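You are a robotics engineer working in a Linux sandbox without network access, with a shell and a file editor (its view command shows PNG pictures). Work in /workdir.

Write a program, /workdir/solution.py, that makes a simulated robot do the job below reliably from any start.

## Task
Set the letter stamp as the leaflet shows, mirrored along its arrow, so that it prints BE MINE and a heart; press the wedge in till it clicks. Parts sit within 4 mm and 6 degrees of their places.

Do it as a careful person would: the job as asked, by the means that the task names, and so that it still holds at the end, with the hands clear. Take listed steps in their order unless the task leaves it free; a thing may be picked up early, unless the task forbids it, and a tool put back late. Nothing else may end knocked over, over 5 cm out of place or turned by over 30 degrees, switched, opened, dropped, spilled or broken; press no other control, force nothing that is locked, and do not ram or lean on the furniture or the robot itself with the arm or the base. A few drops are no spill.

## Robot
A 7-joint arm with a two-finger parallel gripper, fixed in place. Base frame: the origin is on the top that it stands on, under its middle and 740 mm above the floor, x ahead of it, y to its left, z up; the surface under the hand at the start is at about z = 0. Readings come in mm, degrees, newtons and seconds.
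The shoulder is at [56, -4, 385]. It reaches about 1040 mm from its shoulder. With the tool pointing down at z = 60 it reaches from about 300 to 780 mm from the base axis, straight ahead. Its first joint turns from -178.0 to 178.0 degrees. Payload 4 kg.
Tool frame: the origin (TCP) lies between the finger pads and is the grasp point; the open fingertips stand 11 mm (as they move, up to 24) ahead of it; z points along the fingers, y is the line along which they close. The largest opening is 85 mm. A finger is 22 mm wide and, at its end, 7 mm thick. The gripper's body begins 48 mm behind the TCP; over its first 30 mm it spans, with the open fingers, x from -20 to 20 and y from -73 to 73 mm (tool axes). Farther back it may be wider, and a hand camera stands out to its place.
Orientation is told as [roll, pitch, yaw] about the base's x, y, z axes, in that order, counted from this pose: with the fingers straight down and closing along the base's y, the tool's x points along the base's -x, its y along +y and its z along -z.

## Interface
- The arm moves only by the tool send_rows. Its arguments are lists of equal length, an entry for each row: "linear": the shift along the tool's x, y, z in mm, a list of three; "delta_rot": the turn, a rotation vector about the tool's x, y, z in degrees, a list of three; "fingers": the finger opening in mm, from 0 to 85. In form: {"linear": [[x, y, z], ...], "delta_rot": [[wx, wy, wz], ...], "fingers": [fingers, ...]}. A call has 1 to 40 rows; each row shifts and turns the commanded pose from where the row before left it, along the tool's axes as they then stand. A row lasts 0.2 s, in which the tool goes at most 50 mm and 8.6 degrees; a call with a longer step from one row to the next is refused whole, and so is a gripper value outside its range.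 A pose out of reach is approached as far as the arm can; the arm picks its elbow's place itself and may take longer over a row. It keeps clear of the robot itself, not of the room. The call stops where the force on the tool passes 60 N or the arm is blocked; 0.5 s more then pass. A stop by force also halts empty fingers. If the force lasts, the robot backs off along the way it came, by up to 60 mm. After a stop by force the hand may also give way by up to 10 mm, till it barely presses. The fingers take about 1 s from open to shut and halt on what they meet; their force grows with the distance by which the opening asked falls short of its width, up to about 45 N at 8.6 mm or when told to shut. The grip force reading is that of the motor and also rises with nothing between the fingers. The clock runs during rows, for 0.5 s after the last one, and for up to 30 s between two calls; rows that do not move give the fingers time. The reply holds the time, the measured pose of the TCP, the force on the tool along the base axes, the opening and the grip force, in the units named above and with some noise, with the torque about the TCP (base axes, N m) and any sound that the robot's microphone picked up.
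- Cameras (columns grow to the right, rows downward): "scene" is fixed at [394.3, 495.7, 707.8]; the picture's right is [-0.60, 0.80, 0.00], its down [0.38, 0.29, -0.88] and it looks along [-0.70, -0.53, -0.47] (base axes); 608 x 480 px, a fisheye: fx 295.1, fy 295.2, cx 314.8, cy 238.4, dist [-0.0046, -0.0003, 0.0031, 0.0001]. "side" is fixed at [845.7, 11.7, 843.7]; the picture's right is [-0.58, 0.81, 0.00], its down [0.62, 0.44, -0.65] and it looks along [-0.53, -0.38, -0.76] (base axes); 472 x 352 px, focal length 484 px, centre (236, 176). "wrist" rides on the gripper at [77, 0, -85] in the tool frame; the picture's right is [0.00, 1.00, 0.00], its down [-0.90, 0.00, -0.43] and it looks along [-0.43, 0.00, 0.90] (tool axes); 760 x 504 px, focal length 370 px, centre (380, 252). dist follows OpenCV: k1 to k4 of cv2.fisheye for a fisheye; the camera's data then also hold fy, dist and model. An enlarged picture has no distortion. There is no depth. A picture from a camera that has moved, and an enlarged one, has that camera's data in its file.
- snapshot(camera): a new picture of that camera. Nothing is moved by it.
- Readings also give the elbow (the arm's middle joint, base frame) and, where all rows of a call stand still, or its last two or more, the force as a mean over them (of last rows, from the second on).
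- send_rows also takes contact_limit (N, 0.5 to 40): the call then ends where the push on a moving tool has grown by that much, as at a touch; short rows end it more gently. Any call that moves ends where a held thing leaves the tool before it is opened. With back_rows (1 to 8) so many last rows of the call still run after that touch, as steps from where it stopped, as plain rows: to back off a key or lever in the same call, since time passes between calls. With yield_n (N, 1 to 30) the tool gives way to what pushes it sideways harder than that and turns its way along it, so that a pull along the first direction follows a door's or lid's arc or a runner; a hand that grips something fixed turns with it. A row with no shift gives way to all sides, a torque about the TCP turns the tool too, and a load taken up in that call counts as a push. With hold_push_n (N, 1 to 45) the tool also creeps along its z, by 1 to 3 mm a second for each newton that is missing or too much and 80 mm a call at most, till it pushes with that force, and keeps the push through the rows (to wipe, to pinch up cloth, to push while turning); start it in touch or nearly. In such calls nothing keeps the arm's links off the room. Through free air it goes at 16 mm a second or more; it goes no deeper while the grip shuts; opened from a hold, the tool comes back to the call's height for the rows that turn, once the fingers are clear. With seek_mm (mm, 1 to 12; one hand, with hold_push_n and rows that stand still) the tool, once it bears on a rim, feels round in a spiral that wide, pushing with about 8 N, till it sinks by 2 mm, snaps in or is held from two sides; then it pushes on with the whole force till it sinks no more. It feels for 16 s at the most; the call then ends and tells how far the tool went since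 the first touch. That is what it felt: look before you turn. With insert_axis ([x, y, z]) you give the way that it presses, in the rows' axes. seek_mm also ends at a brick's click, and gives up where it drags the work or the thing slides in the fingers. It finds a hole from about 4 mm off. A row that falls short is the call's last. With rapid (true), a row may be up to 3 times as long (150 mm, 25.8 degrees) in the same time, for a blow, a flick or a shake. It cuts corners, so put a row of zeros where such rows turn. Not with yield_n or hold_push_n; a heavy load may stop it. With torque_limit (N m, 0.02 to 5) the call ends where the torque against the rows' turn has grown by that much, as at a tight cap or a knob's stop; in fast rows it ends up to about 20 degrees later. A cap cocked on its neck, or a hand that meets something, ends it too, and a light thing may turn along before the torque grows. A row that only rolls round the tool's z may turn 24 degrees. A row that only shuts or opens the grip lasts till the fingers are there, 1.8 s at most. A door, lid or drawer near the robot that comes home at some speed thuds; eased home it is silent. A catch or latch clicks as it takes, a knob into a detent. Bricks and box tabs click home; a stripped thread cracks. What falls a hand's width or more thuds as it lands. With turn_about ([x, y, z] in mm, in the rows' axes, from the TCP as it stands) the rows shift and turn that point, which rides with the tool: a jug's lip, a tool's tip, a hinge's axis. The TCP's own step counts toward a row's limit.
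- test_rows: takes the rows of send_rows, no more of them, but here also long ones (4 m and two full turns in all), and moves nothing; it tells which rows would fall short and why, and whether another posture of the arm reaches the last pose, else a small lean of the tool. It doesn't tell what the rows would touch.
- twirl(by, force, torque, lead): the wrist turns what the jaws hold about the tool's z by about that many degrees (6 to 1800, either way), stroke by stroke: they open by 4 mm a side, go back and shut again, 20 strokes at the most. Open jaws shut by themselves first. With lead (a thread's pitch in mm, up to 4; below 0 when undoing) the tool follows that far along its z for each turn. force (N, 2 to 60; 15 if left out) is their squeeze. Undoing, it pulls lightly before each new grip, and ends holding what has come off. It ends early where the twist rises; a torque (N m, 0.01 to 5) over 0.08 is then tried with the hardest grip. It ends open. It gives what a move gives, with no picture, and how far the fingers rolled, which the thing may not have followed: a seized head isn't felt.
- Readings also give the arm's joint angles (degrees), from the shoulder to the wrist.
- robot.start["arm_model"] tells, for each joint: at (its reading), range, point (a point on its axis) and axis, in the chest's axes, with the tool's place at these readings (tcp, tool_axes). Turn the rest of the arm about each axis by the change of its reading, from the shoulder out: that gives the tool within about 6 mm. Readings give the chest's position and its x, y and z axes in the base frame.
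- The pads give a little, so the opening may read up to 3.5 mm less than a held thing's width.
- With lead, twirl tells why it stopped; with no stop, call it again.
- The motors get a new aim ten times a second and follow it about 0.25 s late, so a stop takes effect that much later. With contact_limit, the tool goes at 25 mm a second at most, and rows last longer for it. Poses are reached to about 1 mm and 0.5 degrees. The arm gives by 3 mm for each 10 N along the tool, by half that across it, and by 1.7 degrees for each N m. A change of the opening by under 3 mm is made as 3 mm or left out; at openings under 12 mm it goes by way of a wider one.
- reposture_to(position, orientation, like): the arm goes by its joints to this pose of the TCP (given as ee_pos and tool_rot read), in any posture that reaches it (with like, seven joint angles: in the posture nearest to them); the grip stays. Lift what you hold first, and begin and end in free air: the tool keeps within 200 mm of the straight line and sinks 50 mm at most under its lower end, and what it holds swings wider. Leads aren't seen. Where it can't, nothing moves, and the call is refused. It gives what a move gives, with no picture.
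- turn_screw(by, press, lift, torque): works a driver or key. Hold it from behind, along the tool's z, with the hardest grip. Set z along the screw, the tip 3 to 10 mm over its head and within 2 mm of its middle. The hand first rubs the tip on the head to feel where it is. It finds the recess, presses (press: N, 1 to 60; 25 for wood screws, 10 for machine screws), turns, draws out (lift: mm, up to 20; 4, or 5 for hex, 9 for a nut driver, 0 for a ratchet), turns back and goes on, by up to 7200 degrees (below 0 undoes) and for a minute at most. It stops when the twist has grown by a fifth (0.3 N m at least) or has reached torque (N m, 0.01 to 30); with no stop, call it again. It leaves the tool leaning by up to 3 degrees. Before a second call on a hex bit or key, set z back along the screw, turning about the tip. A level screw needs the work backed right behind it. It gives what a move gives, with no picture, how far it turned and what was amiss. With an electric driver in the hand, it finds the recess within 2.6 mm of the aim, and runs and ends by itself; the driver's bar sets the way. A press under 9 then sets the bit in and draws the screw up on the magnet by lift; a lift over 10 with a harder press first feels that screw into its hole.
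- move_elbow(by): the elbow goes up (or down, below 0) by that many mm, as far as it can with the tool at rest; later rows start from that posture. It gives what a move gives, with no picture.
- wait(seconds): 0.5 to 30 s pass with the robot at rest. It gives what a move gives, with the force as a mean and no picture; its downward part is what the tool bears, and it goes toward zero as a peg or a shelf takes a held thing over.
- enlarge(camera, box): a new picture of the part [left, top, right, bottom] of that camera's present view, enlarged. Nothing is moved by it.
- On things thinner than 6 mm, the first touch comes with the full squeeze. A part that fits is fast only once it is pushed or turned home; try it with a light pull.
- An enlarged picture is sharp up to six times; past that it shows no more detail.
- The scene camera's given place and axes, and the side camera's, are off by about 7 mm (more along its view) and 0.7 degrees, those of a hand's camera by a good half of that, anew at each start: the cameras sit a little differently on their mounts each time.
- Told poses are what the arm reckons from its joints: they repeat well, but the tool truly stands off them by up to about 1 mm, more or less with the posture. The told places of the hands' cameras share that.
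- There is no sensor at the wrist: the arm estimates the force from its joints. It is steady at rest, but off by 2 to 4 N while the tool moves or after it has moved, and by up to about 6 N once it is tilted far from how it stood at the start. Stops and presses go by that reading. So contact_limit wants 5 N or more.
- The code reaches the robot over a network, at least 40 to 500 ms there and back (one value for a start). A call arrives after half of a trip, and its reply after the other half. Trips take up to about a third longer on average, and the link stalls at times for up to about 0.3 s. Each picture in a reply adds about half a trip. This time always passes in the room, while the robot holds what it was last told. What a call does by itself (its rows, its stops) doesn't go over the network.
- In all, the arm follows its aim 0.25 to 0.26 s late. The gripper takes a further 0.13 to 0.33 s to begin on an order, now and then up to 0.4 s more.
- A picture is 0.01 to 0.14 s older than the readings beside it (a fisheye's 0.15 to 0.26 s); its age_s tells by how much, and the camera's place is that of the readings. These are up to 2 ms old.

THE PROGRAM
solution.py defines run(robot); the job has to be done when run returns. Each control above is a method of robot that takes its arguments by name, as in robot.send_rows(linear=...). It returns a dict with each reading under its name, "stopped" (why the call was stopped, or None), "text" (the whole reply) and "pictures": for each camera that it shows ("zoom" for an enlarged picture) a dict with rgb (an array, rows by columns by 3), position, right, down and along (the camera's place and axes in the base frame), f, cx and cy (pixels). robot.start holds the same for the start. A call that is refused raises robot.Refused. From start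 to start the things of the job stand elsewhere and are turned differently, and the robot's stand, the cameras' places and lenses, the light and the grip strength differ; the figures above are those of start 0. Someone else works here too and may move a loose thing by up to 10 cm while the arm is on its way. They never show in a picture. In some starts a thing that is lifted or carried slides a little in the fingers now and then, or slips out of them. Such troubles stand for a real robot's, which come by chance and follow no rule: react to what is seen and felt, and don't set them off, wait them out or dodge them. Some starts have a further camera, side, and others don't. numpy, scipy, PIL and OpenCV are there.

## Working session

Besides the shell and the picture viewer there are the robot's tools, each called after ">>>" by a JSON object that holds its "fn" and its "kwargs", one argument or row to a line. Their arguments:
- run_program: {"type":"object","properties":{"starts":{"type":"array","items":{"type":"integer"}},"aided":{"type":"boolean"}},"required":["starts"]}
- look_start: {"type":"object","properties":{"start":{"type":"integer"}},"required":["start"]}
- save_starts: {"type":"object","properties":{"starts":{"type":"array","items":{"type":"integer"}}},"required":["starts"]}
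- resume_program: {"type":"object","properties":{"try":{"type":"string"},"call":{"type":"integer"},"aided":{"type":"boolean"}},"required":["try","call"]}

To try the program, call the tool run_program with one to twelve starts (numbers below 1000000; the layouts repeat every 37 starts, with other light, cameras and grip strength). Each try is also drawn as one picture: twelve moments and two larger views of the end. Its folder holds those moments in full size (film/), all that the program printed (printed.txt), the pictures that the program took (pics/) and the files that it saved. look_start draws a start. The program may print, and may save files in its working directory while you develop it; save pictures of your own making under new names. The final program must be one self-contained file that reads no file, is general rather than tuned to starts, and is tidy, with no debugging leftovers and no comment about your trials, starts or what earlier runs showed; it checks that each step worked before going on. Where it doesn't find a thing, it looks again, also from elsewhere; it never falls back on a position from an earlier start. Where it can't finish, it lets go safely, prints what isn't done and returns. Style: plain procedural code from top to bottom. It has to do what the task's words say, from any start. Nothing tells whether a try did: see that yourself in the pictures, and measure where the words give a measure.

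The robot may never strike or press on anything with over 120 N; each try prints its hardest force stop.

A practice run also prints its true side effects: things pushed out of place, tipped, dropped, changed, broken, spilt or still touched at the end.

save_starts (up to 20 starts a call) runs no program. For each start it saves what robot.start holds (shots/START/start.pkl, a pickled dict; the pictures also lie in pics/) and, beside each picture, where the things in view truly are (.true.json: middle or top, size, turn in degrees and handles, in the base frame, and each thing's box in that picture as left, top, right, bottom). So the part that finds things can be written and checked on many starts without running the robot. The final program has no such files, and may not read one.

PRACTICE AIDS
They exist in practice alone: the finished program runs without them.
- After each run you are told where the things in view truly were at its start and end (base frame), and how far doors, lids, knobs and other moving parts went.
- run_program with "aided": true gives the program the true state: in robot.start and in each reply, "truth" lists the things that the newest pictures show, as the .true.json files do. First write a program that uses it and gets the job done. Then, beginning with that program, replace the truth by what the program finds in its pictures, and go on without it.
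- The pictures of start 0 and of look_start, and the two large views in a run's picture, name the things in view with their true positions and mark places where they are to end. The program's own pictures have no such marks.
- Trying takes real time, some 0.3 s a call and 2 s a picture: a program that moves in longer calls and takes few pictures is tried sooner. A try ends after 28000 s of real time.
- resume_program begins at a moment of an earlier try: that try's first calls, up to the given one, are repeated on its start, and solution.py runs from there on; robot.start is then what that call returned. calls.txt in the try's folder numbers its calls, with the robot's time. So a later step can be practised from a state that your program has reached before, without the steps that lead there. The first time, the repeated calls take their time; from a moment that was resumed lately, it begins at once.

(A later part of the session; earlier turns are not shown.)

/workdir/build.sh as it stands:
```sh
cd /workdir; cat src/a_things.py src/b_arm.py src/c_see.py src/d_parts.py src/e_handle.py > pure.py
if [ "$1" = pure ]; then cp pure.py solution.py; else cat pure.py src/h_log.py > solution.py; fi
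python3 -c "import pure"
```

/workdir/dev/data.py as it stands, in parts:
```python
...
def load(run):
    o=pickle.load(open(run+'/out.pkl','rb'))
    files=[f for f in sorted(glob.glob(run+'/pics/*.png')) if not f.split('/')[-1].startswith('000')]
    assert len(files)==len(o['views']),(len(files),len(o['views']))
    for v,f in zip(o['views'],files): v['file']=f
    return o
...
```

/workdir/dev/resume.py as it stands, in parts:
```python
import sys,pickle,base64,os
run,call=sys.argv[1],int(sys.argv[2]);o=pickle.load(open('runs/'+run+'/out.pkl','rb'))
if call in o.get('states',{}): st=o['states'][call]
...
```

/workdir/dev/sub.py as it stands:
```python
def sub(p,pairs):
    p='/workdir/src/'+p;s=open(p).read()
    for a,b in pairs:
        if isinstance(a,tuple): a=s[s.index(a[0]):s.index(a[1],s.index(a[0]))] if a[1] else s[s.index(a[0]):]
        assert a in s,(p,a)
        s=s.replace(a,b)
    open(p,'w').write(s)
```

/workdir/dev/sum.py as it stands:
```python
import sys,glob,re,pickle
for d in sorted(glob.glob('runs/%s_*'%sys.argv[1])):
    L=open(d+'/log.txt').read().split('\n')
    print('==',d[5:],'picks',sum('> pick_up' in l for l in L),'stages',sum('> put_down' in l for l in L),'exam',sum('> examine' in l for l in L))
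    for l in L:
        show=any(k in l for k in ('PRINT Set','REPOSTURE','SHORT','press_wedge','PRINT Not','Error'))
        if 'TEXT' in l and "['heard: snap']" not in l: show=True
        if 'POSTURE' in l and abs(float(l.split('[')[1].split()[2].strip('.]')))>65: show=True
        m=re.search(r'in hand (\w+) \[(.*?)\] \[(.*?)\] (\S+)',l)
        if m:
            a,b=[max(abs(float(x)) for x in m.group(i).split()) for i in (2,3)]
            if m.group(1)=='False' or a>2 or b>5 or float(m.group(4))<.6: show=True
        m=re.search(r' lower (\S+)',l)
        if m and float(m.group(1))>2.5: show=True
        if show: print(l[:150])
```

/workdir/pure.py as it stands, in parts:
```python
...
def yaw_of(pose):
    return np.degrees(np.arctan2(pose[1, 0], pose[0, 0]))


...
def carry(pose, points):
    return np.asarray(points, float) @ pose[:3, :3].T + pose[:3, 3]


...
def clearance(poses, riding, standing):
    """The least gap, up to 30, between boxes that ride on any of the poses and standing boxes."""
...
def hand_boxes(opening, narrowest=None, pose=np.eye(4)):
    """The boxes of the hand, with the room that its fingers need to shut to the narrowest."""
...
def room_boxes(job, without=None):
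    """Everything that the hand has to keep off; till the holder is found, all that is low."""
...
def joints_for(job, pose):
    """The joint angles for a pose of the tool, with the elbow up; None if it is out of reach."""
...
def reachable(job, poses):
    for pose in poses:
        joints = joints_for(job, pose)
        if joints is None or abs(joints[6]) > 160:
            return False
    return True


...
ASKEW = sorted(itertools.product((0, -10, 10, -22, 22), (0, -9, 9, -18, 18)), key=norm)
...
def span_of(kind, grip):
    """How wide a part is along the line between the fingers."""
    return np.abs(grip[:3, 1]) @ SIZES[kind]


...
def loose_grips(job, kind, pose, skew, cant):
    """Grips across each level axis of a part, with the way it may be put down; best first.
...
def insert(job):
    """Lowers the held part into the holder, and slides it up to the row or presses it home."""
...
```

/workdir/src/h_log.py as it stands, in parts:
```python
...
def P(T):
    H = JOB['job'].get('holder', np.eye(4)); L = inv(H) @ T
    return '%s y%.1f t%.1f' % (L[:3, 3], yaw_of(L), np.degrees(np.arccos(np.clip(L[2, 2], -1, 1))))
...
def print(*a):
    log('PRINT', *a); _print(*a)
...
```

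>>> {"fn": "run_program", "kwargs": {
  "starts": [22,3,20,23],
  "aided": true
}}

```text
start 22: the program ran to its end; ended at 294 s after 156 calls; force stops 0; side effects: none; picture: runs/019_start22/film.png
truly, at the start (base frame, mm): letter b block middle [357.0, 121.0, 20.0], turned -42.0 degrees; letter e block middle [298.0, -4.0, 20.0], turned -23.0 degrees; dark spacer block middle [267.0, -197.0, 18.0], turned 46.0 degrees; letter m block middle [460.0, -98.0, 20.0], turned -157.0 degrees; letter i block middle [571.0, 327.0, 20.0], turned -1.0 degrees; letter n block middle [688.0, 210.0, 20.0], turned 170.0 degrees; letter e block middle [537.0, 52.0, 20.0], turned -97.0 degrees; heart block middle [337.0, -277.0, 12.0], turned 138.0 degrees; yellow wedge middle [372.0, 202.0, 6.0], turned 137.0 degrees; stamp holder middle [422.0, 33.0, 17.0], turned -135.0 degrees; green project board middle [423.0, 34.0, 4.0], turned -135.0 degrees; letter o block middle [610.0, 80.0, 20.0], turned -145.0 degrees
truly, at the end (base frame, mm): letter b block middle [357.0, 121.0, 20.0], turned -42.0 degrees; letter e block middle [298.0, -4.0, 20.0], turned -23.0 degrees; dark spacer block middle [267.0, -197.0, 18.0], turned 46.0 degrees; letter m block middle [460.0, -98.0, 20.0], turned -157.0 degrees; letter i block middle [571.0, 327.0, 20.0], turned -1.0 degrees; letter n block middle [688.0, 210.0, 20.0], turned 170.0 degrees; letter e block middle [537.0, 52.0, 20.0], turned -97.0 degrees; heart block middle [337.0, -277.0, 12.0], turned 138.0 degrees; yellow wedge middle [372.0, 202.0, 6.0], turned 137.0 degrees; letter o block middle [610.0, 80.0, 20.0], turned -145.0 degrees; letter stamp leaflet middle [641.0, -112.0, 133.0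], turned -136.0 degrees; stamp holder middle [422.0, 33.0, 17.0], turned -135.0 degrees; green project board middle [423.0, 34.0, 4.0], turned -135.0 degrees
                  ~~~~~^^^
  File "solution.py", line 1725, in brief
    if 'grip' in x: return 'plan w%d o%d stage %s' % (x['width'], x['opening'], x['stage'] is not None and P(x['stage']))
                                                                                ~^^^^^^^^^
KeyError: 'stage'

row 0 cpu 20

start 3: the program ran to its end; ended at 747 s after 365 calls; force stops 0; side effects: none; picture: runs/019_start3/film.png
truly, at the start (base frame, mm): letter b block middle [865.0, 166.0, 11.0], turned -56.0 degrees; letter e block middle [431.0, 211.0, 9.0], turned -118.0 degrees; dark spacer block middle [381.0, -151.0, 18.0], turned 133.0 degrees; letter m block middle [605.0, -33.0, 20.0], turned -118.0 degrees; letter i block middle [587.0, 297.0, 20.0], turned 145.0 degrees; letter n block middle [774.0, 312.0, 20.0], turned 149.0 degrees; letter e block middle [686.0, 245.0, 20.0], turned 152.0 degrees; heart block middle [285.0, -50.0, 20.0], turned 142.0 degrees; yellow wedge middle [473.0, 236.0, 6.0], turned 53.0 degrees; stamp holder middle [563.0, 103.0, 17.0], turned -135.0 degrees; green project board middle [564.0, 105.0, 4.0], turned -135.0 degrees; letter l block middle [324.0, -1.0, 20.0], turned -123.0 degrees; letter o block middle [752.0, 150.0, 20.0], turned -145.0 degrees; letter stamp leaflet middle [760.0, -70.0, 133.0], turned -135.0 degrees
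truly, at the end (base frame, mm): letter b block middle [865.0, 166.0, 11.0], turned -56.0 degrees; letter e block middle [431.0, 211.0, 9.0], turned -118.0 degrees; dark spacer block middle [381.0, -151.0, 18.0], turned 133.0 degrees; letter m block middle [605.0, -33.0, 20.0], turned -118.0 degrees; letter i block middle [587.0, 297.0, 20.0], turned 145.0 degrees; letter n block middle [774.0, 312.0, 20.0], turned 149.0 degrees; letter e block middle [686.0, 245.0, 20.0], turned 152.0 degrees; heart block middle [285.0, -50.0, 20.0], turned 142.0 degrees; yellow wedge middle [473.0, 236.0, 6.0], turned 53.0 degrees; letter o block middle [752.0, 150.0, 20.0], turned -145.0 degrees; letter stamp leaflet middle [760.0, -70.0, 133.0], turned -135.0 degrees; stamp holder middle [563.0, 103.0, 17.0], turned -135.0 degrees; green project board middle [564.0, 105.0, 4.0], turned -135.0 degrees
Setback: there is no way to take hold of the B
Setback: there is no way to take hold of the B
Setback: there is no way to take hold of the B
Setback: there is no way to take hold of the B
Setback: there is no way to take hold of the B
Setback: there is no way to take hold of the B
Setback: there is no way to take hold of the B
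Setback: there is no way to take hold of the B
Setback: there is no way to take hold of the B
Setback: there is no way to take hold of the B
Setback: there is no way to take hold of the B
Setback: there is no way to take hold of the B
Setback: there is no way to take hold of the B
Not done: setting B, E, spacer, M, I, N, E, heart, wedge, and pressing the wedge home.
row 0 cpu 260

start 20: the program ran to its end; ended at 249 s after 164 calls; force stops 0; side effects: none; picture: runs/019_start20/film.png
truly, at the start (base frame, mm): letter b block middle [631.0, 377.0, 12.0], turned -131.0 degrees; letter e block middle [429.0, 250.0, 17.0], turned 51.0 degrees; dark spacer block middle [359.0, 85.0, 18.0], turned -70.0 degrees; letter m block middle [395.0, -173.0, 20.0], turned 49.0 degrees; letter i block middle [693.0, 240.0, 20.0], turned 25.0 degrees; letter n block middle [670.0, 185.0, 20.0], turned 58.0 degrees; letter e block middle [590.0, 96.0, 20.0], turned 134.0 degrees; heart block middle [177.0, -71.0, 20.0], turned -97.0 degrees; yellow wedge middle [723.0, 196.0, 14.0], turned 69.0 degrees; stamp holder middle [457.0, 68.0, 17.0], turned -135.0 degrees; green project board middle [458.0, 69.0, 4.0], turned -135.0 degrees; letter o block middle [646.0, 115.0, 20.0], turned -145.0 degrees
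truly, at the end (base frame, mm): letter b block middle [631.0, 377.0, 12.0], turned -131.0 degrees; letter e block middle [429.0, 250.0, 17.0], turned 51.0 degrees; dark spacer block middle [359.0, 85.0, 18.0], turned -70.0 degrees; letter m block middle [395.0, -173.0, 20.0], turned 49.0 degrees; letter i block middle [693.0, 240.0, 20.0], turned 25.0 degrees; letter n block middle [670.0, 185.0, 20.0], turned 58.0 degrees; letter e block middle [590.0, 96.0, 20.0], turned 134.0 degrees; heart block middle [177.0, -71.0, 20.0], turned -97.0 degrees; yellow wedge middle [723.0, 196.0, 14.0], turned 69.0 degrees; letter l block middle [218.0, -37.0, 20.0], turned -123.0 degrees; folded white t-shirt middle [63.0, -378.0, 31.0], turned -134.0 degrees; folded pink t-shirt middle [68.0, -377.0, 10.0], turned -136.0 degrees; stamp holder middle [457.0, 68.0, 17.0], turned -135.0 degrees; green project board middle [458.0, 69.0, 4.0], turned -135.0 degrees; letter stamp leaflet middle [627.0, -138.0, 133.0], turned -137.0 degrees
                  ~~~~~^^^
  File "solution.py", line 1725, in brief
    if 'grip' in x: return 'plan w%d o%d stage %s' % (x['width'], x['opening'], x['stage'] is not None and P(x['stage']))
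                                                                                ~^^^^^^^^^
KeyError: 'stage'

row 0 cpu 22

start 23: the program ran to its end; ended at 344 s after 192 calls; force stops 0; side effects: none; picture: runs/019_start23/film.png
truly, at the start (base frame, mm): letter b block middle [242.0, 756.0, 16.0], turned 168.0 degrees; letter e block middle [278.0, 188.0, 20.0], turned 87.0 degrees; dark spacer block middle [345.0, 181.0, 18.0], turned -28.0 degrees; letter m block middle [450.0, 360.0, 20.0], turned 101.0 degrees; letter i block middle [170.0, 481.0, 6.0], turned 164.0 degrees; letter n block middle [224.0, 684.0, 20.0], turned 154.0 degrees; letter e block middle [434.0, 484.0, 20.0], turned 22.0 degrees; heart block middle [197.0, 271.0, 20.0], turned 45.0 degrees; yellow wedge middle [165.0, 667.0, 6.0], turned 110.0 degrees; letter l block middle [230.0, 178.0, 20.0], turned -78.0 degrees; letter stamp leaflet middle [588.0, 387.0, 133.0], turned -90.0 degrees; stamp holder middle [325.0, 421.0, 17.0], turned -90.0 degrees; green project board middle [325.0, 423.0, 4.0], turned -90.0 degrees
truly, at the end (base frame, mm): letter b block middle [231.0, 549.0, 20.0], turned 107.0 degrees; letter e block middle [278.0, 188.0, 20.0], turned 87.0 degrees; dark spacer block middle [345.0, 181.0, 18.0], turned -28.0 degrees; letter m block middle [450.0, 360.0, 20.0], turned 101.0 degrees; letter i block middle [170.0, 481.0, 6.0], turned 164.0 degrees; letter n block middle [224.0, 684.0, 20.0], turned 154.0 degrees; letter e block middle [434.0, 484.0, 20.0], turned 22.0 degrees; heart block middle [197.0, 271.0, 20.0], turned 45.0 degrees; yellow wedge middle [165.0, 667.0, 6.0], turned 110.0 degrees; stamp holder middle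 [325.0, 421.0, 17.0], turned -90.0 degrees; green project board middle [325.0, 423.0, 4.0], turned -90.0 degrees; letter o block middle [425.0, 588.0, 20.0], turned -100.0 degrees; letter l block middle [230.0, 178.0, 20.0], turned -78.0 degrees
                  ~~~~~^^^
  File "solution.py", line 1725, in brief
    if 'grip' in x: return 'plan w%d o%d stage %s' % (x['width'], x['opening'], x['stage'] is not None and P(x['stage']))
                                                                                ~^^^^^^^^^
KeyError: 'stage'

row 0 cpu 23
```

```bash
cd /workdir && python3 dev/sum.py 019 | head -70
```

```text
== 019_start20 picks 0 stages 0 exam 13
KeyError: 'stage'
KeyError: 'stage'
== 019_start22 picks 0 stages 0 exam 11
KeyError: 'stage'
KeyError: 'stage'
== 019_start23 picks 1 stages 1 exam 12
KeyError: 'stage'
KeyError: 'stage'
== 019_start3 picks 0 stages 0 exam 26
 217.3 #155  PRINT Setback: there is no way to take hold of the B
 250.5 #169  PRINT Setback: there is no way to take hold of the B
 286.3 #184  PRINT Setback: there is no way to take hold of the B
 330.6 #203  PRINT Setback: there is no way to take hold of the B
 376.7 #224  PRINT Setback: there is no way to take hold of the B
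 412.9 #238  PRINT Setback: there is no way to take hold of the B
 458.5 #256  PRINT Setback: there is no way to take hold of the B
 511.2 #277  PRINT Setback: there is no way to take hold of the B
 546.3 #291  PRINT Setback: there is no way to take hold of the B
 594.7 #312  PRINT Setback: there is no way to take hold of the B
 641.6 #330  PRINT Setback: there is no way to take hold of the B
 686.7 #347  PRINT Setback: there is no way to take hold of the B
 729.0 #364  PRINT Setback: there is no way to take hold of the B
 746.5 #365  PRINT Not done: setting B, E, spacer, M, I, N, E, heart, wedge, and pressing the wedge home.
```

```bash
cd /workdir && python3 - <<'E'
import sys;sys.path.insert(0,'dev')
from sub import sub
sub('h_log.py',[("x['stage'] is not None and P(x['stage'])","'stage' in x and P(x['stage'])")])
E
sh build.sh; grep "recognise \[B" runs/019_start3/log.txt | head -5 | cut -c1-200; cat > dev/why.py <<'E'
import sys,time,pickle;sys.path.insert(0,'.')
from pure import *
np.set_printoptions(precision=1,suppress=True,linewidth=200)
o=pickle.load(open(sys.argv[1]+'/out.pkl','rb'))
job=pickle.loads(o['states'][int(sys.argv[2])]);job['reply']=o['views'][-1]['reply'];K=sys.argv[3]
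part=[p for p in job['parts'] if p['kind']==K][0];pose=part['pose']
print(inv(job['leaflet'])@pose,carry(inv(job['board']),pose[:3,3]),job['leaflet'][:3,3],yaw_of(job['leaflet']),sep='\n')
room=room_boxes(job,part);seen=set();R=[]
for a in ASKEW:
  for grip,width,rest in loose_grips(job,K,pose,*a):
    t=pose@grip
    if not reachable(job,[t]): continue
    hb=hand_boxes(span_of(K,grip)+6,width-2)
    c=clearance([t],hb,room)
    R.append((c,a,width,t,hb))
R.sort(key=lambda r:-r[0]);n=0
for c,a,width,t,hb in R:
    if (a,width) in seen: continue
    seen.add((a,width));n+=1
    C=np.array([[clearance([t],[h],[b]) for b in room] for h in hb]);i=np.unravel_index(C.argmin(),C.shape)
    print('%.1f'%c,a,width,t[:3,2],joints_for(job,t).round(),'hand',i[0],'room',i[1])
    if n>6:break
E
grep LOOP runs/019_start3/log.txt | head -3; python3 dev/why.py runs/019_start3 $(grep LOOP runs/019_start3/log.txt | sed -n 2p | sed 's/.*#\([0-9]*\).*/\1/') B
```

```text
 212.7 #151    recognise [B@[-258.4  168.8    9.9] y73.9 t89.6 f0.62 c675 m2.02 | E@[-258.7  168.6   11.2] y55.4 t91.1 f0.54 c677 m1.95 | B@[-258.3  169.    10.1] y-105.3 t88.1 f0.56 c666 m1.94]
 217.3 #155    recognise [B@[-258.5  168.8    9.9] y91.2 t89.9 f0.64 c696 m2.02 | E@[-258.9  168.7   11.3] y24.7 t91.0 f0.54 c706 m1.93 | I@[-258.8  168.8   14.8] y3.3 t90.5 f0.55 c697 m1.93]
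 247.0 #166    recognise [B@[-258.2  169.3   11. ] y-96.0 t90.3 f0.61 c676 m2.02 | B@[-258.2  168.8    9.9] y-109.4 t88.7 f0.55 c671 m1.95 | E@[-258.5  168.6   11.4] y28.9 t91.1 f0.52 c682 m1.94]
 250.5 #169    recognise [B@[-258.5  168.9    9.7] y-152.2 t90.1 f0.63 c690 m1.98 | E@[-258.8  168.8   11.4] y16.8 t91.3 f0.53 c702 m1.90 | L@[-258.8  168.8   12.3] y12.6 t91.2 f0.52 c701 m1.89]
 282.3 #181    recognise [B@[-258.2  168.8   10.6] y90.4 t89.7 f0.62 c672 m2.02 | I@[-258.3  168.8   15.6] y-21.4 t89.9 f0.55 c674 m1.95 | I@[-258.3  168.8   15.5] y167.4 t90.0 f0.55 c670 m1.94]
   0.0 #0  LOOP
 217.3 #155  LOOP
 217.3 #155  LOOPTraceback (most recent call last):
  File "/workdir/dev/why.py", line 6, in <module>
    part=[p for p in job['parts'] if p['kind']==K][0];pose=part['pose']
         ~~~~~~~~~~~~~~~~~~~~~~~~~~~~~~~~~~~~~~~~~^^^
IndexError: list index out of range
```

```bash
cd /workdir && grep LOOP runs/019_start3/log.txt | sed -n 4,5p; python3 dev/why.py runs/019_start3 169 B 2>&1 | tail -3;  python3 - <<'E'
import pickle
o=pickle.load(open('/workdir/runs/019_start3/out.pkl','rb'))
print({k:[p['kind'] for p in pickle.loads(s)['parts']].count('B') for k,s in o['states'].items()})
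E
sed -n '/#13[0-9] /,/#169/p' runs/019_start3/log.txt | cut -c1-190 | head -24
```

```text
 250.5 #169  LOOP
 250.5 #169  LOOP
    part=[p for p in job['parts'] if p['kind']==K][0];pose=part['pose']
         ~~~~~~~~~~~~~~~~~~~~~~~~~~~~~~~~~~~~~~~~~^^^
IndexError: list index out of range
{0: 0, 155: 0, 169: 0, 184: 0, 203: 0, 224: 0, 238: 0, 256: 0, 277: 0, 291: 0, 312: 0, 330: 0, 347: 0, 364: 1}
 188.2 #134    recognise [heart@[305.  -87.4  20.3] y-82.8 t0.5 f0.78 c1672 m2.32 | heart@[304.3 -88.4  20.4] y-173.0 t1.3 f0.43 c1296 m1.62 | heart@[304.9 -87.7  18.9] y7.5 t2.8 f0.38 c1292
 188.2 #134   > examine  [-299.9    1.6   15. ]
 202.8 #143    recognise [N@[-297.1    0.7   20.4] y-75.8 t0.7 f0.76 c1572 m2.33 | N@[-297.1    0.8   20.6] y104.4 t0.9 f0.68 c1529 m2.21 | N@[-297.1    0.7   20.6] y104.4 t1.0 f0.68 c1529 m
 202.8 #143   > examine  [-256.   167.7   15. ]
 212.7 #151    recognise [B@[-258.4  168.8    9.9] y73.9 t89.6 f0.62 c675 m2.02 | E@[-258.7  168.6   11.2] y55.4 t91.1 f0.54 c677 m1.95 | B@[-258.3  169.    10.1] y-105.3 t88.1 f0.56 c666 m1
 217.3 #155    recognise [B@[-258.5  168.8    9.9] y91.2 t89.9 f0.64 c696 m2.02 | E@[-258.9  168.7   11.3] y24.7 t91.0 f0.54 c706 m1.93 | I@[-258.8  168.8   14.8] y3.3 t90.5 f0.55 c697 m1.93
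 217.3 #155  LOOP
 217.3 #155  staging_plan None
 217.3 #155  PRINT Setback: there is no way to take hold of the B
 217.3 #155  LOOP
 217.3 #155  > look_round  [-258.5  168.8   10.5]
 238.1 #159   strange_spots [[-258.   167.7   15. ]]
 238.1 #159   > examine  [-258.   167.7   15. ]
 247.0 #166    recognise [B@[-258.2  169.3   11. ] y-96.0 t90.3 f0.61 c676 m2.02 | B@[-258.2  168.8    9.9] y-109.4 t88.7 f0.55 c671 m1.95 | E@[-258.5  168.6   11.4] y28.9 t91.1 f0.52 c682 m
 250.5 #169    recognise [B@[-258.5  168.9    9.7] y-152.2 t90.1 f0.63 c690 m1.98 | E@[-258.8  168.8   11.4] y16.8 t91.3 f0.53 c702 m1.90 | L@[-258.8  168.8   12.3] y12.6 t91.2 f0.52 c701 m1
```

```bash
cd /workdir && ls && wc -l src/*.py && cat build.sh && ls runs | tail -20
```

```text
build.sh
cal.pkl
dev
mont.py
pics
pure.py
rel.pkl
runs
shots
solution.py
src
start0
t1.py
t2.py
t3.py
t4.py
t5.py
tab.py
  218 src/a_things.py
  267 src/b_arm.py
  381 src/c_see.py
  295 src/d_parts.py
  548 src/e_handle.py
   42 src/h_collect.py
   93 src/h_log.py
 1844 total
cd /workdir; cat src/a_things.py src/b_arm.py src/c_see.py src/d_parts.py src/e_handle.py > pure.py
if [ "$1" = pure ]; then cp pure.py solution.py; else cat pure.py src/h_log.py > solution.py; fi
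python3 -c "import pure"
011_start21
011_start23
011_start3
011_start31
011_start4
011_start8
012_start8
013_start15
014_start15
015_start15
016_start15
017_start8
018_start20
018_start22
018_start23
018_start3
019_start20
019_start22
019_start23
019_start3
```

```bash
cd /workdir && cat src/a_things.py src/b_arm.py
```

```text
"""Sets the letter stamp to print BE MINE and a heart, then presses its wedge home.

Poses are 4 x 4 matrices, lengths are in mm and angles in degrees. The holder's frame lies on the
table, with x against its arrow and y toward the leaflet. A part's frame has x across its letter,
y up its letter and z out of its face, so a part that is set has the holder's axes.
"""
import itertools

import cv2
import numpy as np
from numpy.linalg import inv, norm
from scipy.ndimage import gaussian_filter1d
from scipy.optimize import least_squares
from scipy.spatial.transform import Rotation

# ------------------------------------------------------------------------------------ the things

ORDER = ["B", "E", "spacer", "M", "I", "N", "E", "heart", "wedge"]
SIZES = {"B": (21, 30, 24), "E": (18, 30, 24), "M": (31, 30, 24), "I": (11, 30, 24),
         "N": (24, 30, 24), "heart": (28, 30, 24), "L": (16, 30, 24), "O": (26, 30, 24),
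         "spacer": (14, 30, 20), "wedge": (12, 20, 22)}
RELIEF = 2
GLYPHS = {
    "B": [[(-6.8, 9.8), (-8.1, 7.4), (-8.1, 4.8), (-7.1, 2.8), (-5.1, 1.1), (-7.8, -0.6),
           (-8.9, -3.2), (-8.9, -5.9), (-7.8, -8.8), (-6.4, -10.3), (-3.4, -11.4), (9, -11.4),
           (9, -7.5), (6.8, -7.4), (6.8, 7.4), (9, 7.5), (9, 11.4), (-3.1, 11.4), (-4.9, 10.9)],
          [(-4.1, -3), (-2.7, -1.6), (2.3, -1.6), (2.3, -7.3), (-2.7, -7.3), (-4.3, -5.2)],
          [(-3.3, 6.4), (-1.6, 7.4), (2.3, 7.4), (2.3, 2.2), (-2, 2.2), (-3.6, 4.1)]],
    "E": [[(7.3, 11.4), (-6.7, 11.4), (-6.9, 4.8), (-4.3, 4.6), (-3, 7.5), (1.6, 7.5), (1.6, 2.1),
           (-6, 2.1), (-6, -1.8), (1.6, -1.8), (1.6, -7.4), (-3.3, -7.4), (-4.3, -4.4),
           (-7.2, -4.6), (-6.7, -11.4), (7.3, -11.4), (7.3, -7.5), (5.6, -7.3), (5.6, 7.3),
           (7.3, 7.5)]],
    "M": [[(13.9, 11.4), (7.3, 11.4), (0, -2.6), (-7.3, 11.4), (-13.9, 11.4), (-13.9, 7.5),
           (-11.3, 7.2), (-11.3, -7.2), (-13.6, -7.6), (-13.6, -11.4), (-5, -11.4), (-5, -7.6),
           (-7, -7.2), (-7, 1.4), (-1.2, -9.5), (1.2, -9.5), (7, 1.4), (7, -7.2), (5, -7.6),
           (5, -11.4), (13.6, -11.4), (13.6, -7.6), (11.3, -7.2), (11.3, 7.2), (13.9, 7.5)]],
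    "I": [[(4, 11.4), (-4, 11.4), (-4, 7.6), (-2, 7.3), (-2, -7.3), (-4, -7.6), (-4, -11.4),
           (4, -11.4), (4, -7.6), (2, -7.3), (2, 7.3), (4, 7.6)]],
    "N": [[(-10.3, 11.4), (-10.3, 7.6), (-8.3, 7.2), (-8.3, -11.4), (-5.9, -11.4), (4.4, 2.5),
           (4.4, -7.2), (1.9, -7.6), (1.9, -11.4), (9.9, -11.4), (9.9, -7.6), (7.9, -7.2),
           (7.9, 7.2), (10.2, 7.6), (10.2, 11.4), (5.3, 11.4), (-4.4, -1.7), (-4.4, 7.2),
           (-1.8, 7.6), (-1.8, 11.4)]],
    "heart": [[(0, 5.5), (-3.3, 8.9), (-6.5, 10.1), (-9, 9.5), (-11.4, 6.7), (-11.8, 3.7),
               (-10.9, 0.7), (-8.6, -2.5), (0, -11.3), (8.6, -2.5), (10.9, 0.7), (11.8, 3.7),
               (11.4, 6.7), (9, 9.5), (6.5, 10.1), (3.3, 8.9)]],
    "L": [[(-1, 11.4), (-1, 7.6), (1.2, 7.2), (1.2, -7.3), (-3, -7.3), (-3.5, -3.2), (-6.4, -3.4),
           (-6, -11.4), (6.3, -11.4), (6.3, -7.6), (4.7, -7.2), (4.7, 7.2), (6.3, 7.6),
           (6.3, 11.4)]],
    "O": [[(11.5 * np.cos(a), 11.5 * np.sin(a)) for a in np.radians(range(0, 360, 20))],
          [(6.8 * np.cos(a), -7.4 * np.sin(a)) for a in np.radians(range(0, 360, 30))]],
}
BOARD_X, BOARD_Y, BOARD_TOP = 320, 140, 8
HOLDER_X, HOLDER_Y, HOLDER_TOP = 103.7, 33.2, 25
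CHANNEL_X, CHANNEL_Y, CHANNEL_FLOOR = 89.8, 15.5, 14
ARROW = [(89.8, -27.2), (89.8, -22.9), (67.7, -22.9), (67.7, -19.8), (57.2, -25.1), (67.7, -30.3),
         (67.7, -27.2)]
LEAFLET_X, LEAFLET_LENGTH, LEAFLET_LEAN = 210, 297, 63
UP = np.array([0, 0, 1])
GREEN = (-0.23, 0.13)

UPPER_ARM, FOREARM, HAND = 420.8, 314.3, 309.5
LEAST_BEND = 14
PAD = 11
CAMERA_PLACE, CAMERA_TILT, CAMERA_F, PICTURE = (77, 0, -85), 25.5, 369.9, (760, 504)


class Setback(Exception):
    """A step did not work; the job goes on from a fresh look."""


class OutOfSight(Setback):
    """The camera cannot be brought to see a place."""


# -------------------------------------------------------------------------------------- geometry

def frame(rotation=np.eye(3), position=(0, 0, 0)):
    pose = np.eye(4)
    pose[:3, :3], pose[:3, 3] = rotation, position
    return pose


def shift(x=0, y=0, z=0):
    return frame(position=(x, y, z))


def turn(x=0, y=0, z=0):
    return frame(cv2.Rodrigues(np.radians([x, y, z], dtype=float))[0])


def turn_of(pose):
    return Rotation.from_matrix(pose[..., :3, :3]).as_rotvec(degrees=True)


def yaw_of(pose):
    return np.degrees(np.arctan2(pose[1, 0], pose[0, 0]))


def unit(vectors):
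    return vectors / np.maximum(norm(vectors, axis=-1, keepdims=True), 1e-9)


def carry(pose, points):
    return np.asarray(points, float) @ pose[:3, :3].T + pose[:3, 3]


def nudged(poses, steps):
    """The poses, shifted and turned about their own origins along the base's axes."""
    result = poses.copy()
    result[..., :3, 3] += steps[..., :3]
    turns = Rotation.from_rotvec(steps[..., 3:], degrees=True).as_matrix()
    result[..., :3, :3] = turns @ poses[..., :3, :3]
    return result


def apart(first, second):
    """The distance and the angle between two poses."""
    between = inv(first) @ second
    cosine = np.clip((np.trace(between) - 2) / 2, -1, 1)
    return norm(between[:3, 3]), np.degrees(np.arccos(cosine))


def squared(pose, direction):
    """The pose, turned about its origin till its nearest axis lies along the direction."""
    cosines = direction @ pose[:3, :3]
    nearest = np.abs(cosines).argmax()
    across = np.cross(pose[:3, nearest] * np.sign(cosines[nearest]), direction)
    return nudged(pose, np.r_[0, 0, 0, unit(across) * np.degrees(np.arcsin(norm(across)))])


def box(pose, xs, ys, zs):
    """A box, as its middle's pose and its half sizes, from its extents in the given frame."""
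    extents = np.array([xs, ys, zs], float)
    return pose @ shift(*extents.mean(1)), np.ptp(extents, axis=1) / 2


def stacked(boxes):
    return np.array([pose for pose, _ in boxes]), np.array([half for _, half in boxes])


def clearance(poses, riding, standing):
    """The least gap, up to 30, between boxes that ride on any of the poses and standing boxes."""
    own, own_half = stacked(riding)
    own = (np.array(poses)[:, None] @ own).reshape(-1, 4, 4)
    own_half = np.tile(own_half, (len(poses), 1))
    other, other_half = stacked(standing)
    offsets = own[:, None, :3, 3] - other[:, :3, 3]
    outside = np.abs(np.einsum("bji,abj->abi", other[:, :3, :3], offsets)) - other_half
    i, j = np.nonzero(norm(np.maximum(outside, 0), axis=2) < norm(own_half, axis=1)[:, None] + 30)
    first, second = own[i, :3, :3], other[j, :3, :3]
    sides = [first.transpose(0, 2, 1), second.transpose(0, 2, 1)]
    crossed = unit(np.cross(sides[0][:, :, None], sides[1][:, None])).reshape(-1, 9, 3)
    axes = np.concatenate(sides + [crossed], axis=1)
    gaps = (np.abs(axes @ offsets[i, j, :, None]) - np.abs(axes @ first) @ own_half[i, :, None]
            - np.abs(axes @ second) @ other_half[j, :, None])
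    return gaps.max(axis=1).min(initial=30)


def hidden(eye, points, boxes):
    """Tells for each point whether one of the boxes lies between the eye and it."""
    result = np.zeros(len(points), bool)
    for pose, half in boxes:
        start = (eye - pose[:3, 3]) @ pose[:3, :3]
        rays = pose[:3, :3].T @ (points - eye).T + 1e-9
        near, far = (-half - start)[:, None] / rays, (half - start)[:, None] / rays
        enters, leaves = np.minimum(near, far).max(0), np.maximum(near, far).min(0)
        result |= (enters < leaves) & (enters < 1) & (leaves > 0)
    return result


# ---------------------------------------------------------------------------------------- models

def sample_edges(edges, step):
    """Points along edges that are given by their two ends and the normals of their two faces."""
    points, directions, normals = [], [], []
    for start, end, faces in edges:
        span = np.subtract(end, start)
        count = max(1, round(norm(span) / step))
        for share in (np.arange(count) + 0.5) / count:
            points.append(start + span * (0.05 + 0.9 * share))
            directions.append(unit(span))
            normals.append(faces)
    return {"points": np.array(points), "directions": np.array(directions),
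            "normals": np.array(normals, float)}


def outline(corners, z):
    """The edges of a level figure."""
    return [((*corners[i - 1], z), (*corner, z), [(0, 0, 1)] * 2)
            for i, corner in enumerate(corners)]


def solid(levels):
    """The faces and edges of a solid whose sections are rectangles (z, half x, half y)."""
    rings = [[(x, -y, z), (x, y, z), (-x, y, z), (-x, -y, z)] for z, x, y in levels]
    faces = [rings[0][::-1], rings[-1]]
    for low, high in zip(rings, rings[1:]):
        faces += [[low[i - 1], low[i], high[i], high[i - 1]] for i in range(4)]
    shared = {}
    for face in faces:
        normal = unit(np.cross(np.subtract(face[1], face[0]), np.subtract(face[2], face[1])))
        for i in range(4):
            shared.setdefault(tuple(sorted([face[i - 1], face[i]])), []).append(normal)
    edges = [(*ends, normals) for ends, normals in shared.items()]
    return np.array(faces, float), edges


def holder_model():
    bevel = 0.5
    levels = [(z, HOLDER_X, HOLDER_Y) for z in (BOARD_TOP + bevel, HOLDER_TOP - bevel)]
    edges = solid(levels)[1] + outline(ARROW, HOLDER_TOP)
    for side in (-1, 1):
        clip = [(-CHANNEL_X, 10.6), (-78.9, 10.6), (-78.9, 15.3), (-CHANNEL_X, 15.3)]
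        edges += outline([(x, side * y) for x, y in clip], HOLDER_TOP - bevel)
    return sample_edges(edges, 2.5)


HOLDER_EDGES = holder_model()


# --------------------------------------------------------------------------------------- the arm

DOWN = turn(y=180)
CAMERA = shift(*CAMERA_PLACE) @ turn(y=-CAMERA_TILT) @ turn(z=90)


def tip_of(opening):
    """How far the fingertips stand ahead of the TCP."""
    return np.sqrt(57.5 ** 2 - (37 - (85 - np.clip(opening, 0, 85)) / 2) ** 2) - 33


def hand_boxes(opening, narrowest=None, pose=np.eye(4)):
    """The boxes of the hand, with the room that its fingers need to shut to the narrowest."""
    half, tip = opening / 2, tip_of(opening)
    inner = half if narrowest is None else narrowest / 2
    end = max(tip, tip_of(2 * inner))
    boxes = [box(pose, (-20, 20), (-64 - opening / 9, 64 + opening / 9), (-100, -45)),
             box(pose, (-56, 97), (-17, 17), (-120, -88)),
             box(pose, (35, 80), (-47, 47), (-165, -138)),
             box(pose, (-45, 45), (-45, 45), (-HAND - 45, -100))]
    for side in (-1, 1):
        for x, y, z in [(PAD, (inner, half + 7.5), (tip - 38, end)),
                        (PAD, (half + 4, half + 14), (tip - 38, tip - 5)),
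                        (16, (half + 2, half + 32), (tip - 62, tip - 36)),
                        (20, (10, half + 10), (-60, tip - 45))]:
            boxes.append(box(pose, (-x, x), side * np.array(y), z))
    return boxes


def part_box(kind, pose, margin=0):
    return pose, np.array(SIZES[kind]) / 2 + margin


def holder_boxes(pose, margin=0):
    x, y, z = HOLDER_X + margin, HOLDER_Y + margin, (0, HOLDER_TOP + margin)
    boxes = [box(pose, (-x, x), (-y, y), (0, CHANNEL_FLOOR))]
    for side in (-1, 1):
        boxes.append(box(pose, (-x, x), (side * CHANNEL_Y, side * y), z))
        boxes.append(box(pose, (side * CHANNEL_X, side * x), (-y, y), z))
    return boxes


def tall_boxes(job):
    """The robot's own stand and, once they are found, the leaflet and the wall behind it."""
    base = np.eye(4)
    boxes = [box(base, (-100, 148), (-155, 235), (0, 108)),
             box(base, (0, 120), (-60, 60), (0, 450)),
             box(base, (-90, -20), (137, 207), (0, 1200))]
    if "leaflet" in job:
        sheet = job["leaflet"] @ turn(x=LEAFLET_LEAN)
        width = job["leaflet_width"]
        boxes.append(box(sheet, (-width, width), (-5, LEAFLET_LENGTH + 7), (-60, 4)))
        boxes.append(box(job["leaflet"], (-width, width), (60, 160), (0, 120)))
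        boxes.append(box(job["leaflet"], (-900, 900), (170, 400), (0, 1200)))
    return boxes


def board_box(job, margin=0, bottom=0):
    x, y = BOARD_X + margin, BOARD_Y + margin
    return box(job["board"], (-x, x), (-y, y), (bottom, BOARD_TOP))


def room_boxes(job, without=None):
    """Everything that the hand has to keep off; till the holder is found, all that is low."""
    level = 0 if "holder" in job else 270
    boxes = tall_boxes(job) + [box(np.eye(4), (-2000, 2000), (-2000, 2000), (-100, level))]
    if "holder" in job:
        boxes += [board_box(job)] + holder_boxes(job["holder"])
    return boxes + [part_box(part["kind"], part["pose"], 1)
                    for part in job["parts"] if part is not without]


def joints_for(job, pose):
    """The joint angles for a pose of the tool, with the elbow up; None if it is out of reach."""
    wrist = pose[:3, 3] - HAND * pose[:3, 2] - job["shoulder"]
    span, out = norm(wrist), norm(wrist[:2])
    if not 265 < span < 721 or out < 130:
        return None
    elbow = np.arccos((span ** 2 - UPPER_ARM ** 2 - FOREARM ** 2) / (2 * UPPER_ARM * FOREARM))
    lift = np.arctan2(out, wrist[2]) - np.arctan2(FOREARM * np.sin(elbow),
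                                                  UPPER_ARM + FOREARM * np.cos(elbow))
    swing, lift, elbow = np.degrees([np.arctan2(wrist[1], wrist[0]), lift, elbow])
    hand = turn(y=-lift - elbow) @ turn(z=-swing) @ pose
    twist, bend, roll = np.degrees([np.arctan2(-hand[1, 2], hand[0, 2]),
                                    np.arccos(np.clip(hand[2, 2], -1, 1)),
                                    np.arctan2(hand[2, 1], hand[2, 0])])
    if bend < LEAST_BEND and abs(hand[1, 2]) < 0.15:
        twist, bend, roll = np.degrees([0, np.arcsin(hand[0, 2]), np.arctan2(hand[1, 0], -hand[1, 1])])
    elif not LEAST_BEND < bend < 110 or abs(twist) > 125:
        return None
    return np.array([swing, lift, 0, elbow, twist, bend, roll])


def bent(job, pose):
    """Tells whether the wrist is bent enough at this pose to turn the tool freely."""
    joints = joints_for(job, pose)
    return joints is not None and joints[5] > LEAST_BEND


def reachable(job, poses):
    for pose in poses:
        joints = joints_for(job, pose)
        if joints is None or abs(joints[6]) > 160:
            return False
    return True


def whim(job):
    """Chance that is mixed into choices after setbacks, so that a new try is not the same."""
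    return job["random"].normal() * 0.5 * min(job["setbacks"], 3)


def take_reading(job, reply):
    job["clicked"] |= any(sound in str(reply.get("heard")) for sound in ("snap", "click"))
    rotation = Rotation.from_euler("xyz", reply["tool_rot"], degrees=True).as_matrix()
    job["reply"], job["tool"] = reply, frame(rotation @ DOWN[:3, :3], reply["ee_pos"])


def send(job, poses, step=40, rest=2, **options):
    """Leads the commanded pose through the poses; returns why it stopped short, or None."""
    rows, aim = [], job["aim"]
    for pose in poses:
        distance, angle = apart(aim, pose)
        count = int(max(distance / step, angle / 8)) + 1
        stride, twist = (pose[:3, 3] - aim[:3, 3]) / count, turn_of(inv(aim) @ pose) / count
        for _ in range(count):
            along = stride @ aim[:3, :3]
            aim = aim @ shift(*along) @ turn(*twist)
            rows.append((along.tolist(), twist.tolist(), aim))
    rows += [([0, 0, 0], [0, 0, 0], aim)] * rest
    for first in range(0, len(rows), 40):
        linear, twists, aims = zip(*rows[first:first + 40])
        reply = job["robot"].send_rows(linear=list(linear), delta_rot=list(twists),
                                       fingers=[job["fingers"]] * len(linear), **options)
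        take_reading(job, reply)
        distance, angle = apart(aims[-1], job["tool"])
        job["aim"] = aims[-1] if distance < 1.5 and angle < 1 and not reply["stopped"] else job["tool"]
        check_hold(job)
        if reply["stopped"] or distance > 12 or angle > 5:
            job["stuck"] = not reply["stopped"]
            return reply["stopped"] or "the arm fell short of its aim"
    return None


def check_hold(job):
    """Notices a part that has left the fingers."""
    part = job["held"]
    if part and job["reply"]["opening"] < part["width"] - 6:
        job["held"] = None
        job["doubts"].append(carry(job["tool"], part["in_hand"][:3, 3]) * (1, 1, 0))
        raise Setback(f"the {part['kind']} slipped out of the fingers")


def glide(job, poses, **options):
    """Like send, where nothing should be met."""
    stopped = send(job, poses, **options)
    if stopped:
        raise Setback(stopped)


def set_fingers(job, opening):
    if opening != job["fingers"]:
        job["fingers"] = opening
        send(job, [], rest=1)
        send(job, [], rest=2)


def trim(job, goal):
    """Takes out what is left between the tool's measured pose and the goal."""
    for _ in range(2):
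        distance, angle = apart(job["tool"], goal)
        if distance > 0.3 or angle > 0.25:
            send(job, [job["aim"] @ inv(job["tool"]) @ goal])


def curve(start, goal, long_way, bulge, power):
    """Poses from start to goal that bulge out of the straight line and turn early or late."""
    between = goal[:3, :3] @ start[:3, :3].T
    spin = np.degrees(np.arctan2(between[1, 0] - between[0, 1], between[0, 0] + between[1, 1]))
    spin -= np.copysign(360, spin) * long_way
    lean = turn_of(inv(start) @ turn(z=-spin) @ goal)
    stride = goal[:3, 3] - start[:3, 3]
    count = int(max((norm(stride) + 2 * norm(bulge)) / 30, (abs(spin) + norm(lean)) / 7)) + 1
    poses = []
    for share in np.arange(1, count + 1) / count:
        pose = turn(z=spin * share ** power) @ start @ turn(*lean * share ** power)
        pose[:3, 3] = start[:3, 3] + stride * share + bulge * np.sin(np.pi * share)
        poses.append(pose)
    return poses


def followable(job, roll, poses):
    """Tells whether the arm can go through the poses without running into a joint's end."""
    if not all(bent(job, pose) for pose in poses):
        return False
    rolls = np.abs(np.unwrap([roll] + [joints_for(job, pose)[6] for pose in poses], period=360))
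    return rolls[-1] < 180 and rolls.max() <= max(168, rolls[1] + 10)


def way_up(job, pose):
    """Poses from this one straight up, till the wrist is well bent."""
    poses = [pose]
    while len(poses) < 10 and not bent(job, shift(z=-8) @ poses[-1]):
        poses.append(shift(z=20) @ poses[-1])
    return poses if bent(job, poses[-1]) else [pose]


def route(job, goal):
    """A clear way from the present pose to the goal, or None."""
    rise, descent, room = way_up(job, job["aim"]), way_up(job, goal)[::-1], room_boxes(job)
    start, end = rise[-1], descent[0]
    riding = hand_boxes(job["reply"]["opening"])
    if job["held"]:
        riding.append(part_box(job["held"]["kind"], job["held"]["in_hand"]))
    wanted = min(10, clearance([job["aim"], goal], riding, room) - 0.5)
    joints = job["reply"]["joint angles"]
    roll = joints[6] + joints[4] * (not bent(job, job["aim"]))
    for attempt in range(240):
        bulge = job["random"].normal(size=3) * min(attempt // 2 * 4, 130)
        bulge[2] = min(abs(bulge[2]), max(0, 330 - max(start[2, 3], end[2, 3])))
        power = 1 if attempt < 20 else job["random"].uniform(0.6, 2.5)
        middle = curve(start, end, attempt % 2, bulge, power)
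        poses = rise[1:] + middle + descent[1:]
        if followable(job, roll, middle) and clearance(poses, riding, room) > wanted:
            return poses
    return None


def raise_elbow(job):
    """Brings the elbow back up, for it wanders sideways as the tool turns."""
    if abs(job["reply"]["joint angles"][2]) > 12 and bent(job, job["aim"]):
        take_reading(job, job["robot"].move_elbow(by=300))
        job["aim"] = job["tool"]
        check_hold(job)


def travel(job, goal):
    """Takes the tool to a pose through free air."""
    job["stuck"], poses = True, route(job, goal)
    if poses is None:
        raise Setback("there is no clear way for the hand")
    job["stuck"] = False
    turning = max(i for i, pose in enumerate(poses, 1) if bent(job, pose))
    for first in range(0, turning, 11):
        glide(job, poses[first:min(first + 11, turning)], rest=0)
        raise_elbow(job)
    glide(job, poses[turning:])


def mend_posture(job):
    """Brings the arm back to its usual posture, high over the table, if it is stuck or twisted."""
    twist = job["reply"]["joint angles"][4]
    twisted = bent(job, job["aim"]) and abs(twist - joints_for(job, job["aim"])[4]) > 110
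    if not job["stuck"] and not twisted:
        return
    swing = bearing(job, job.get("board", job["aim"])[:3, 3])
    home = shift(*job["shoulder"][:2]) @ turn(z=swing) @ shift(440, 0, 310) @ turn(y=-20) @ turn(z=180) @ DOWN
    send(job, [shift(z=max(0, 220 - job["aim"][2, 3])) @ job["aim"]], step=20)
    send(job, [frame(job["aim"][:3, :3], home[:3, 3])], step=20)
    angles = Rotation.from_matrix((home @ DOWN)[:3, :3]).as_euler("xyz", degrees=True)
    job["stuck"] = False
    take_reading(job, job["robot"].reposture_to(position=home[:3, 3].tolist(), orientation=angles.tolist(),
                                                like=joints_for(job, home).tolist()))
    job["aim"] = job["tool"]
    check_hold(job)
```

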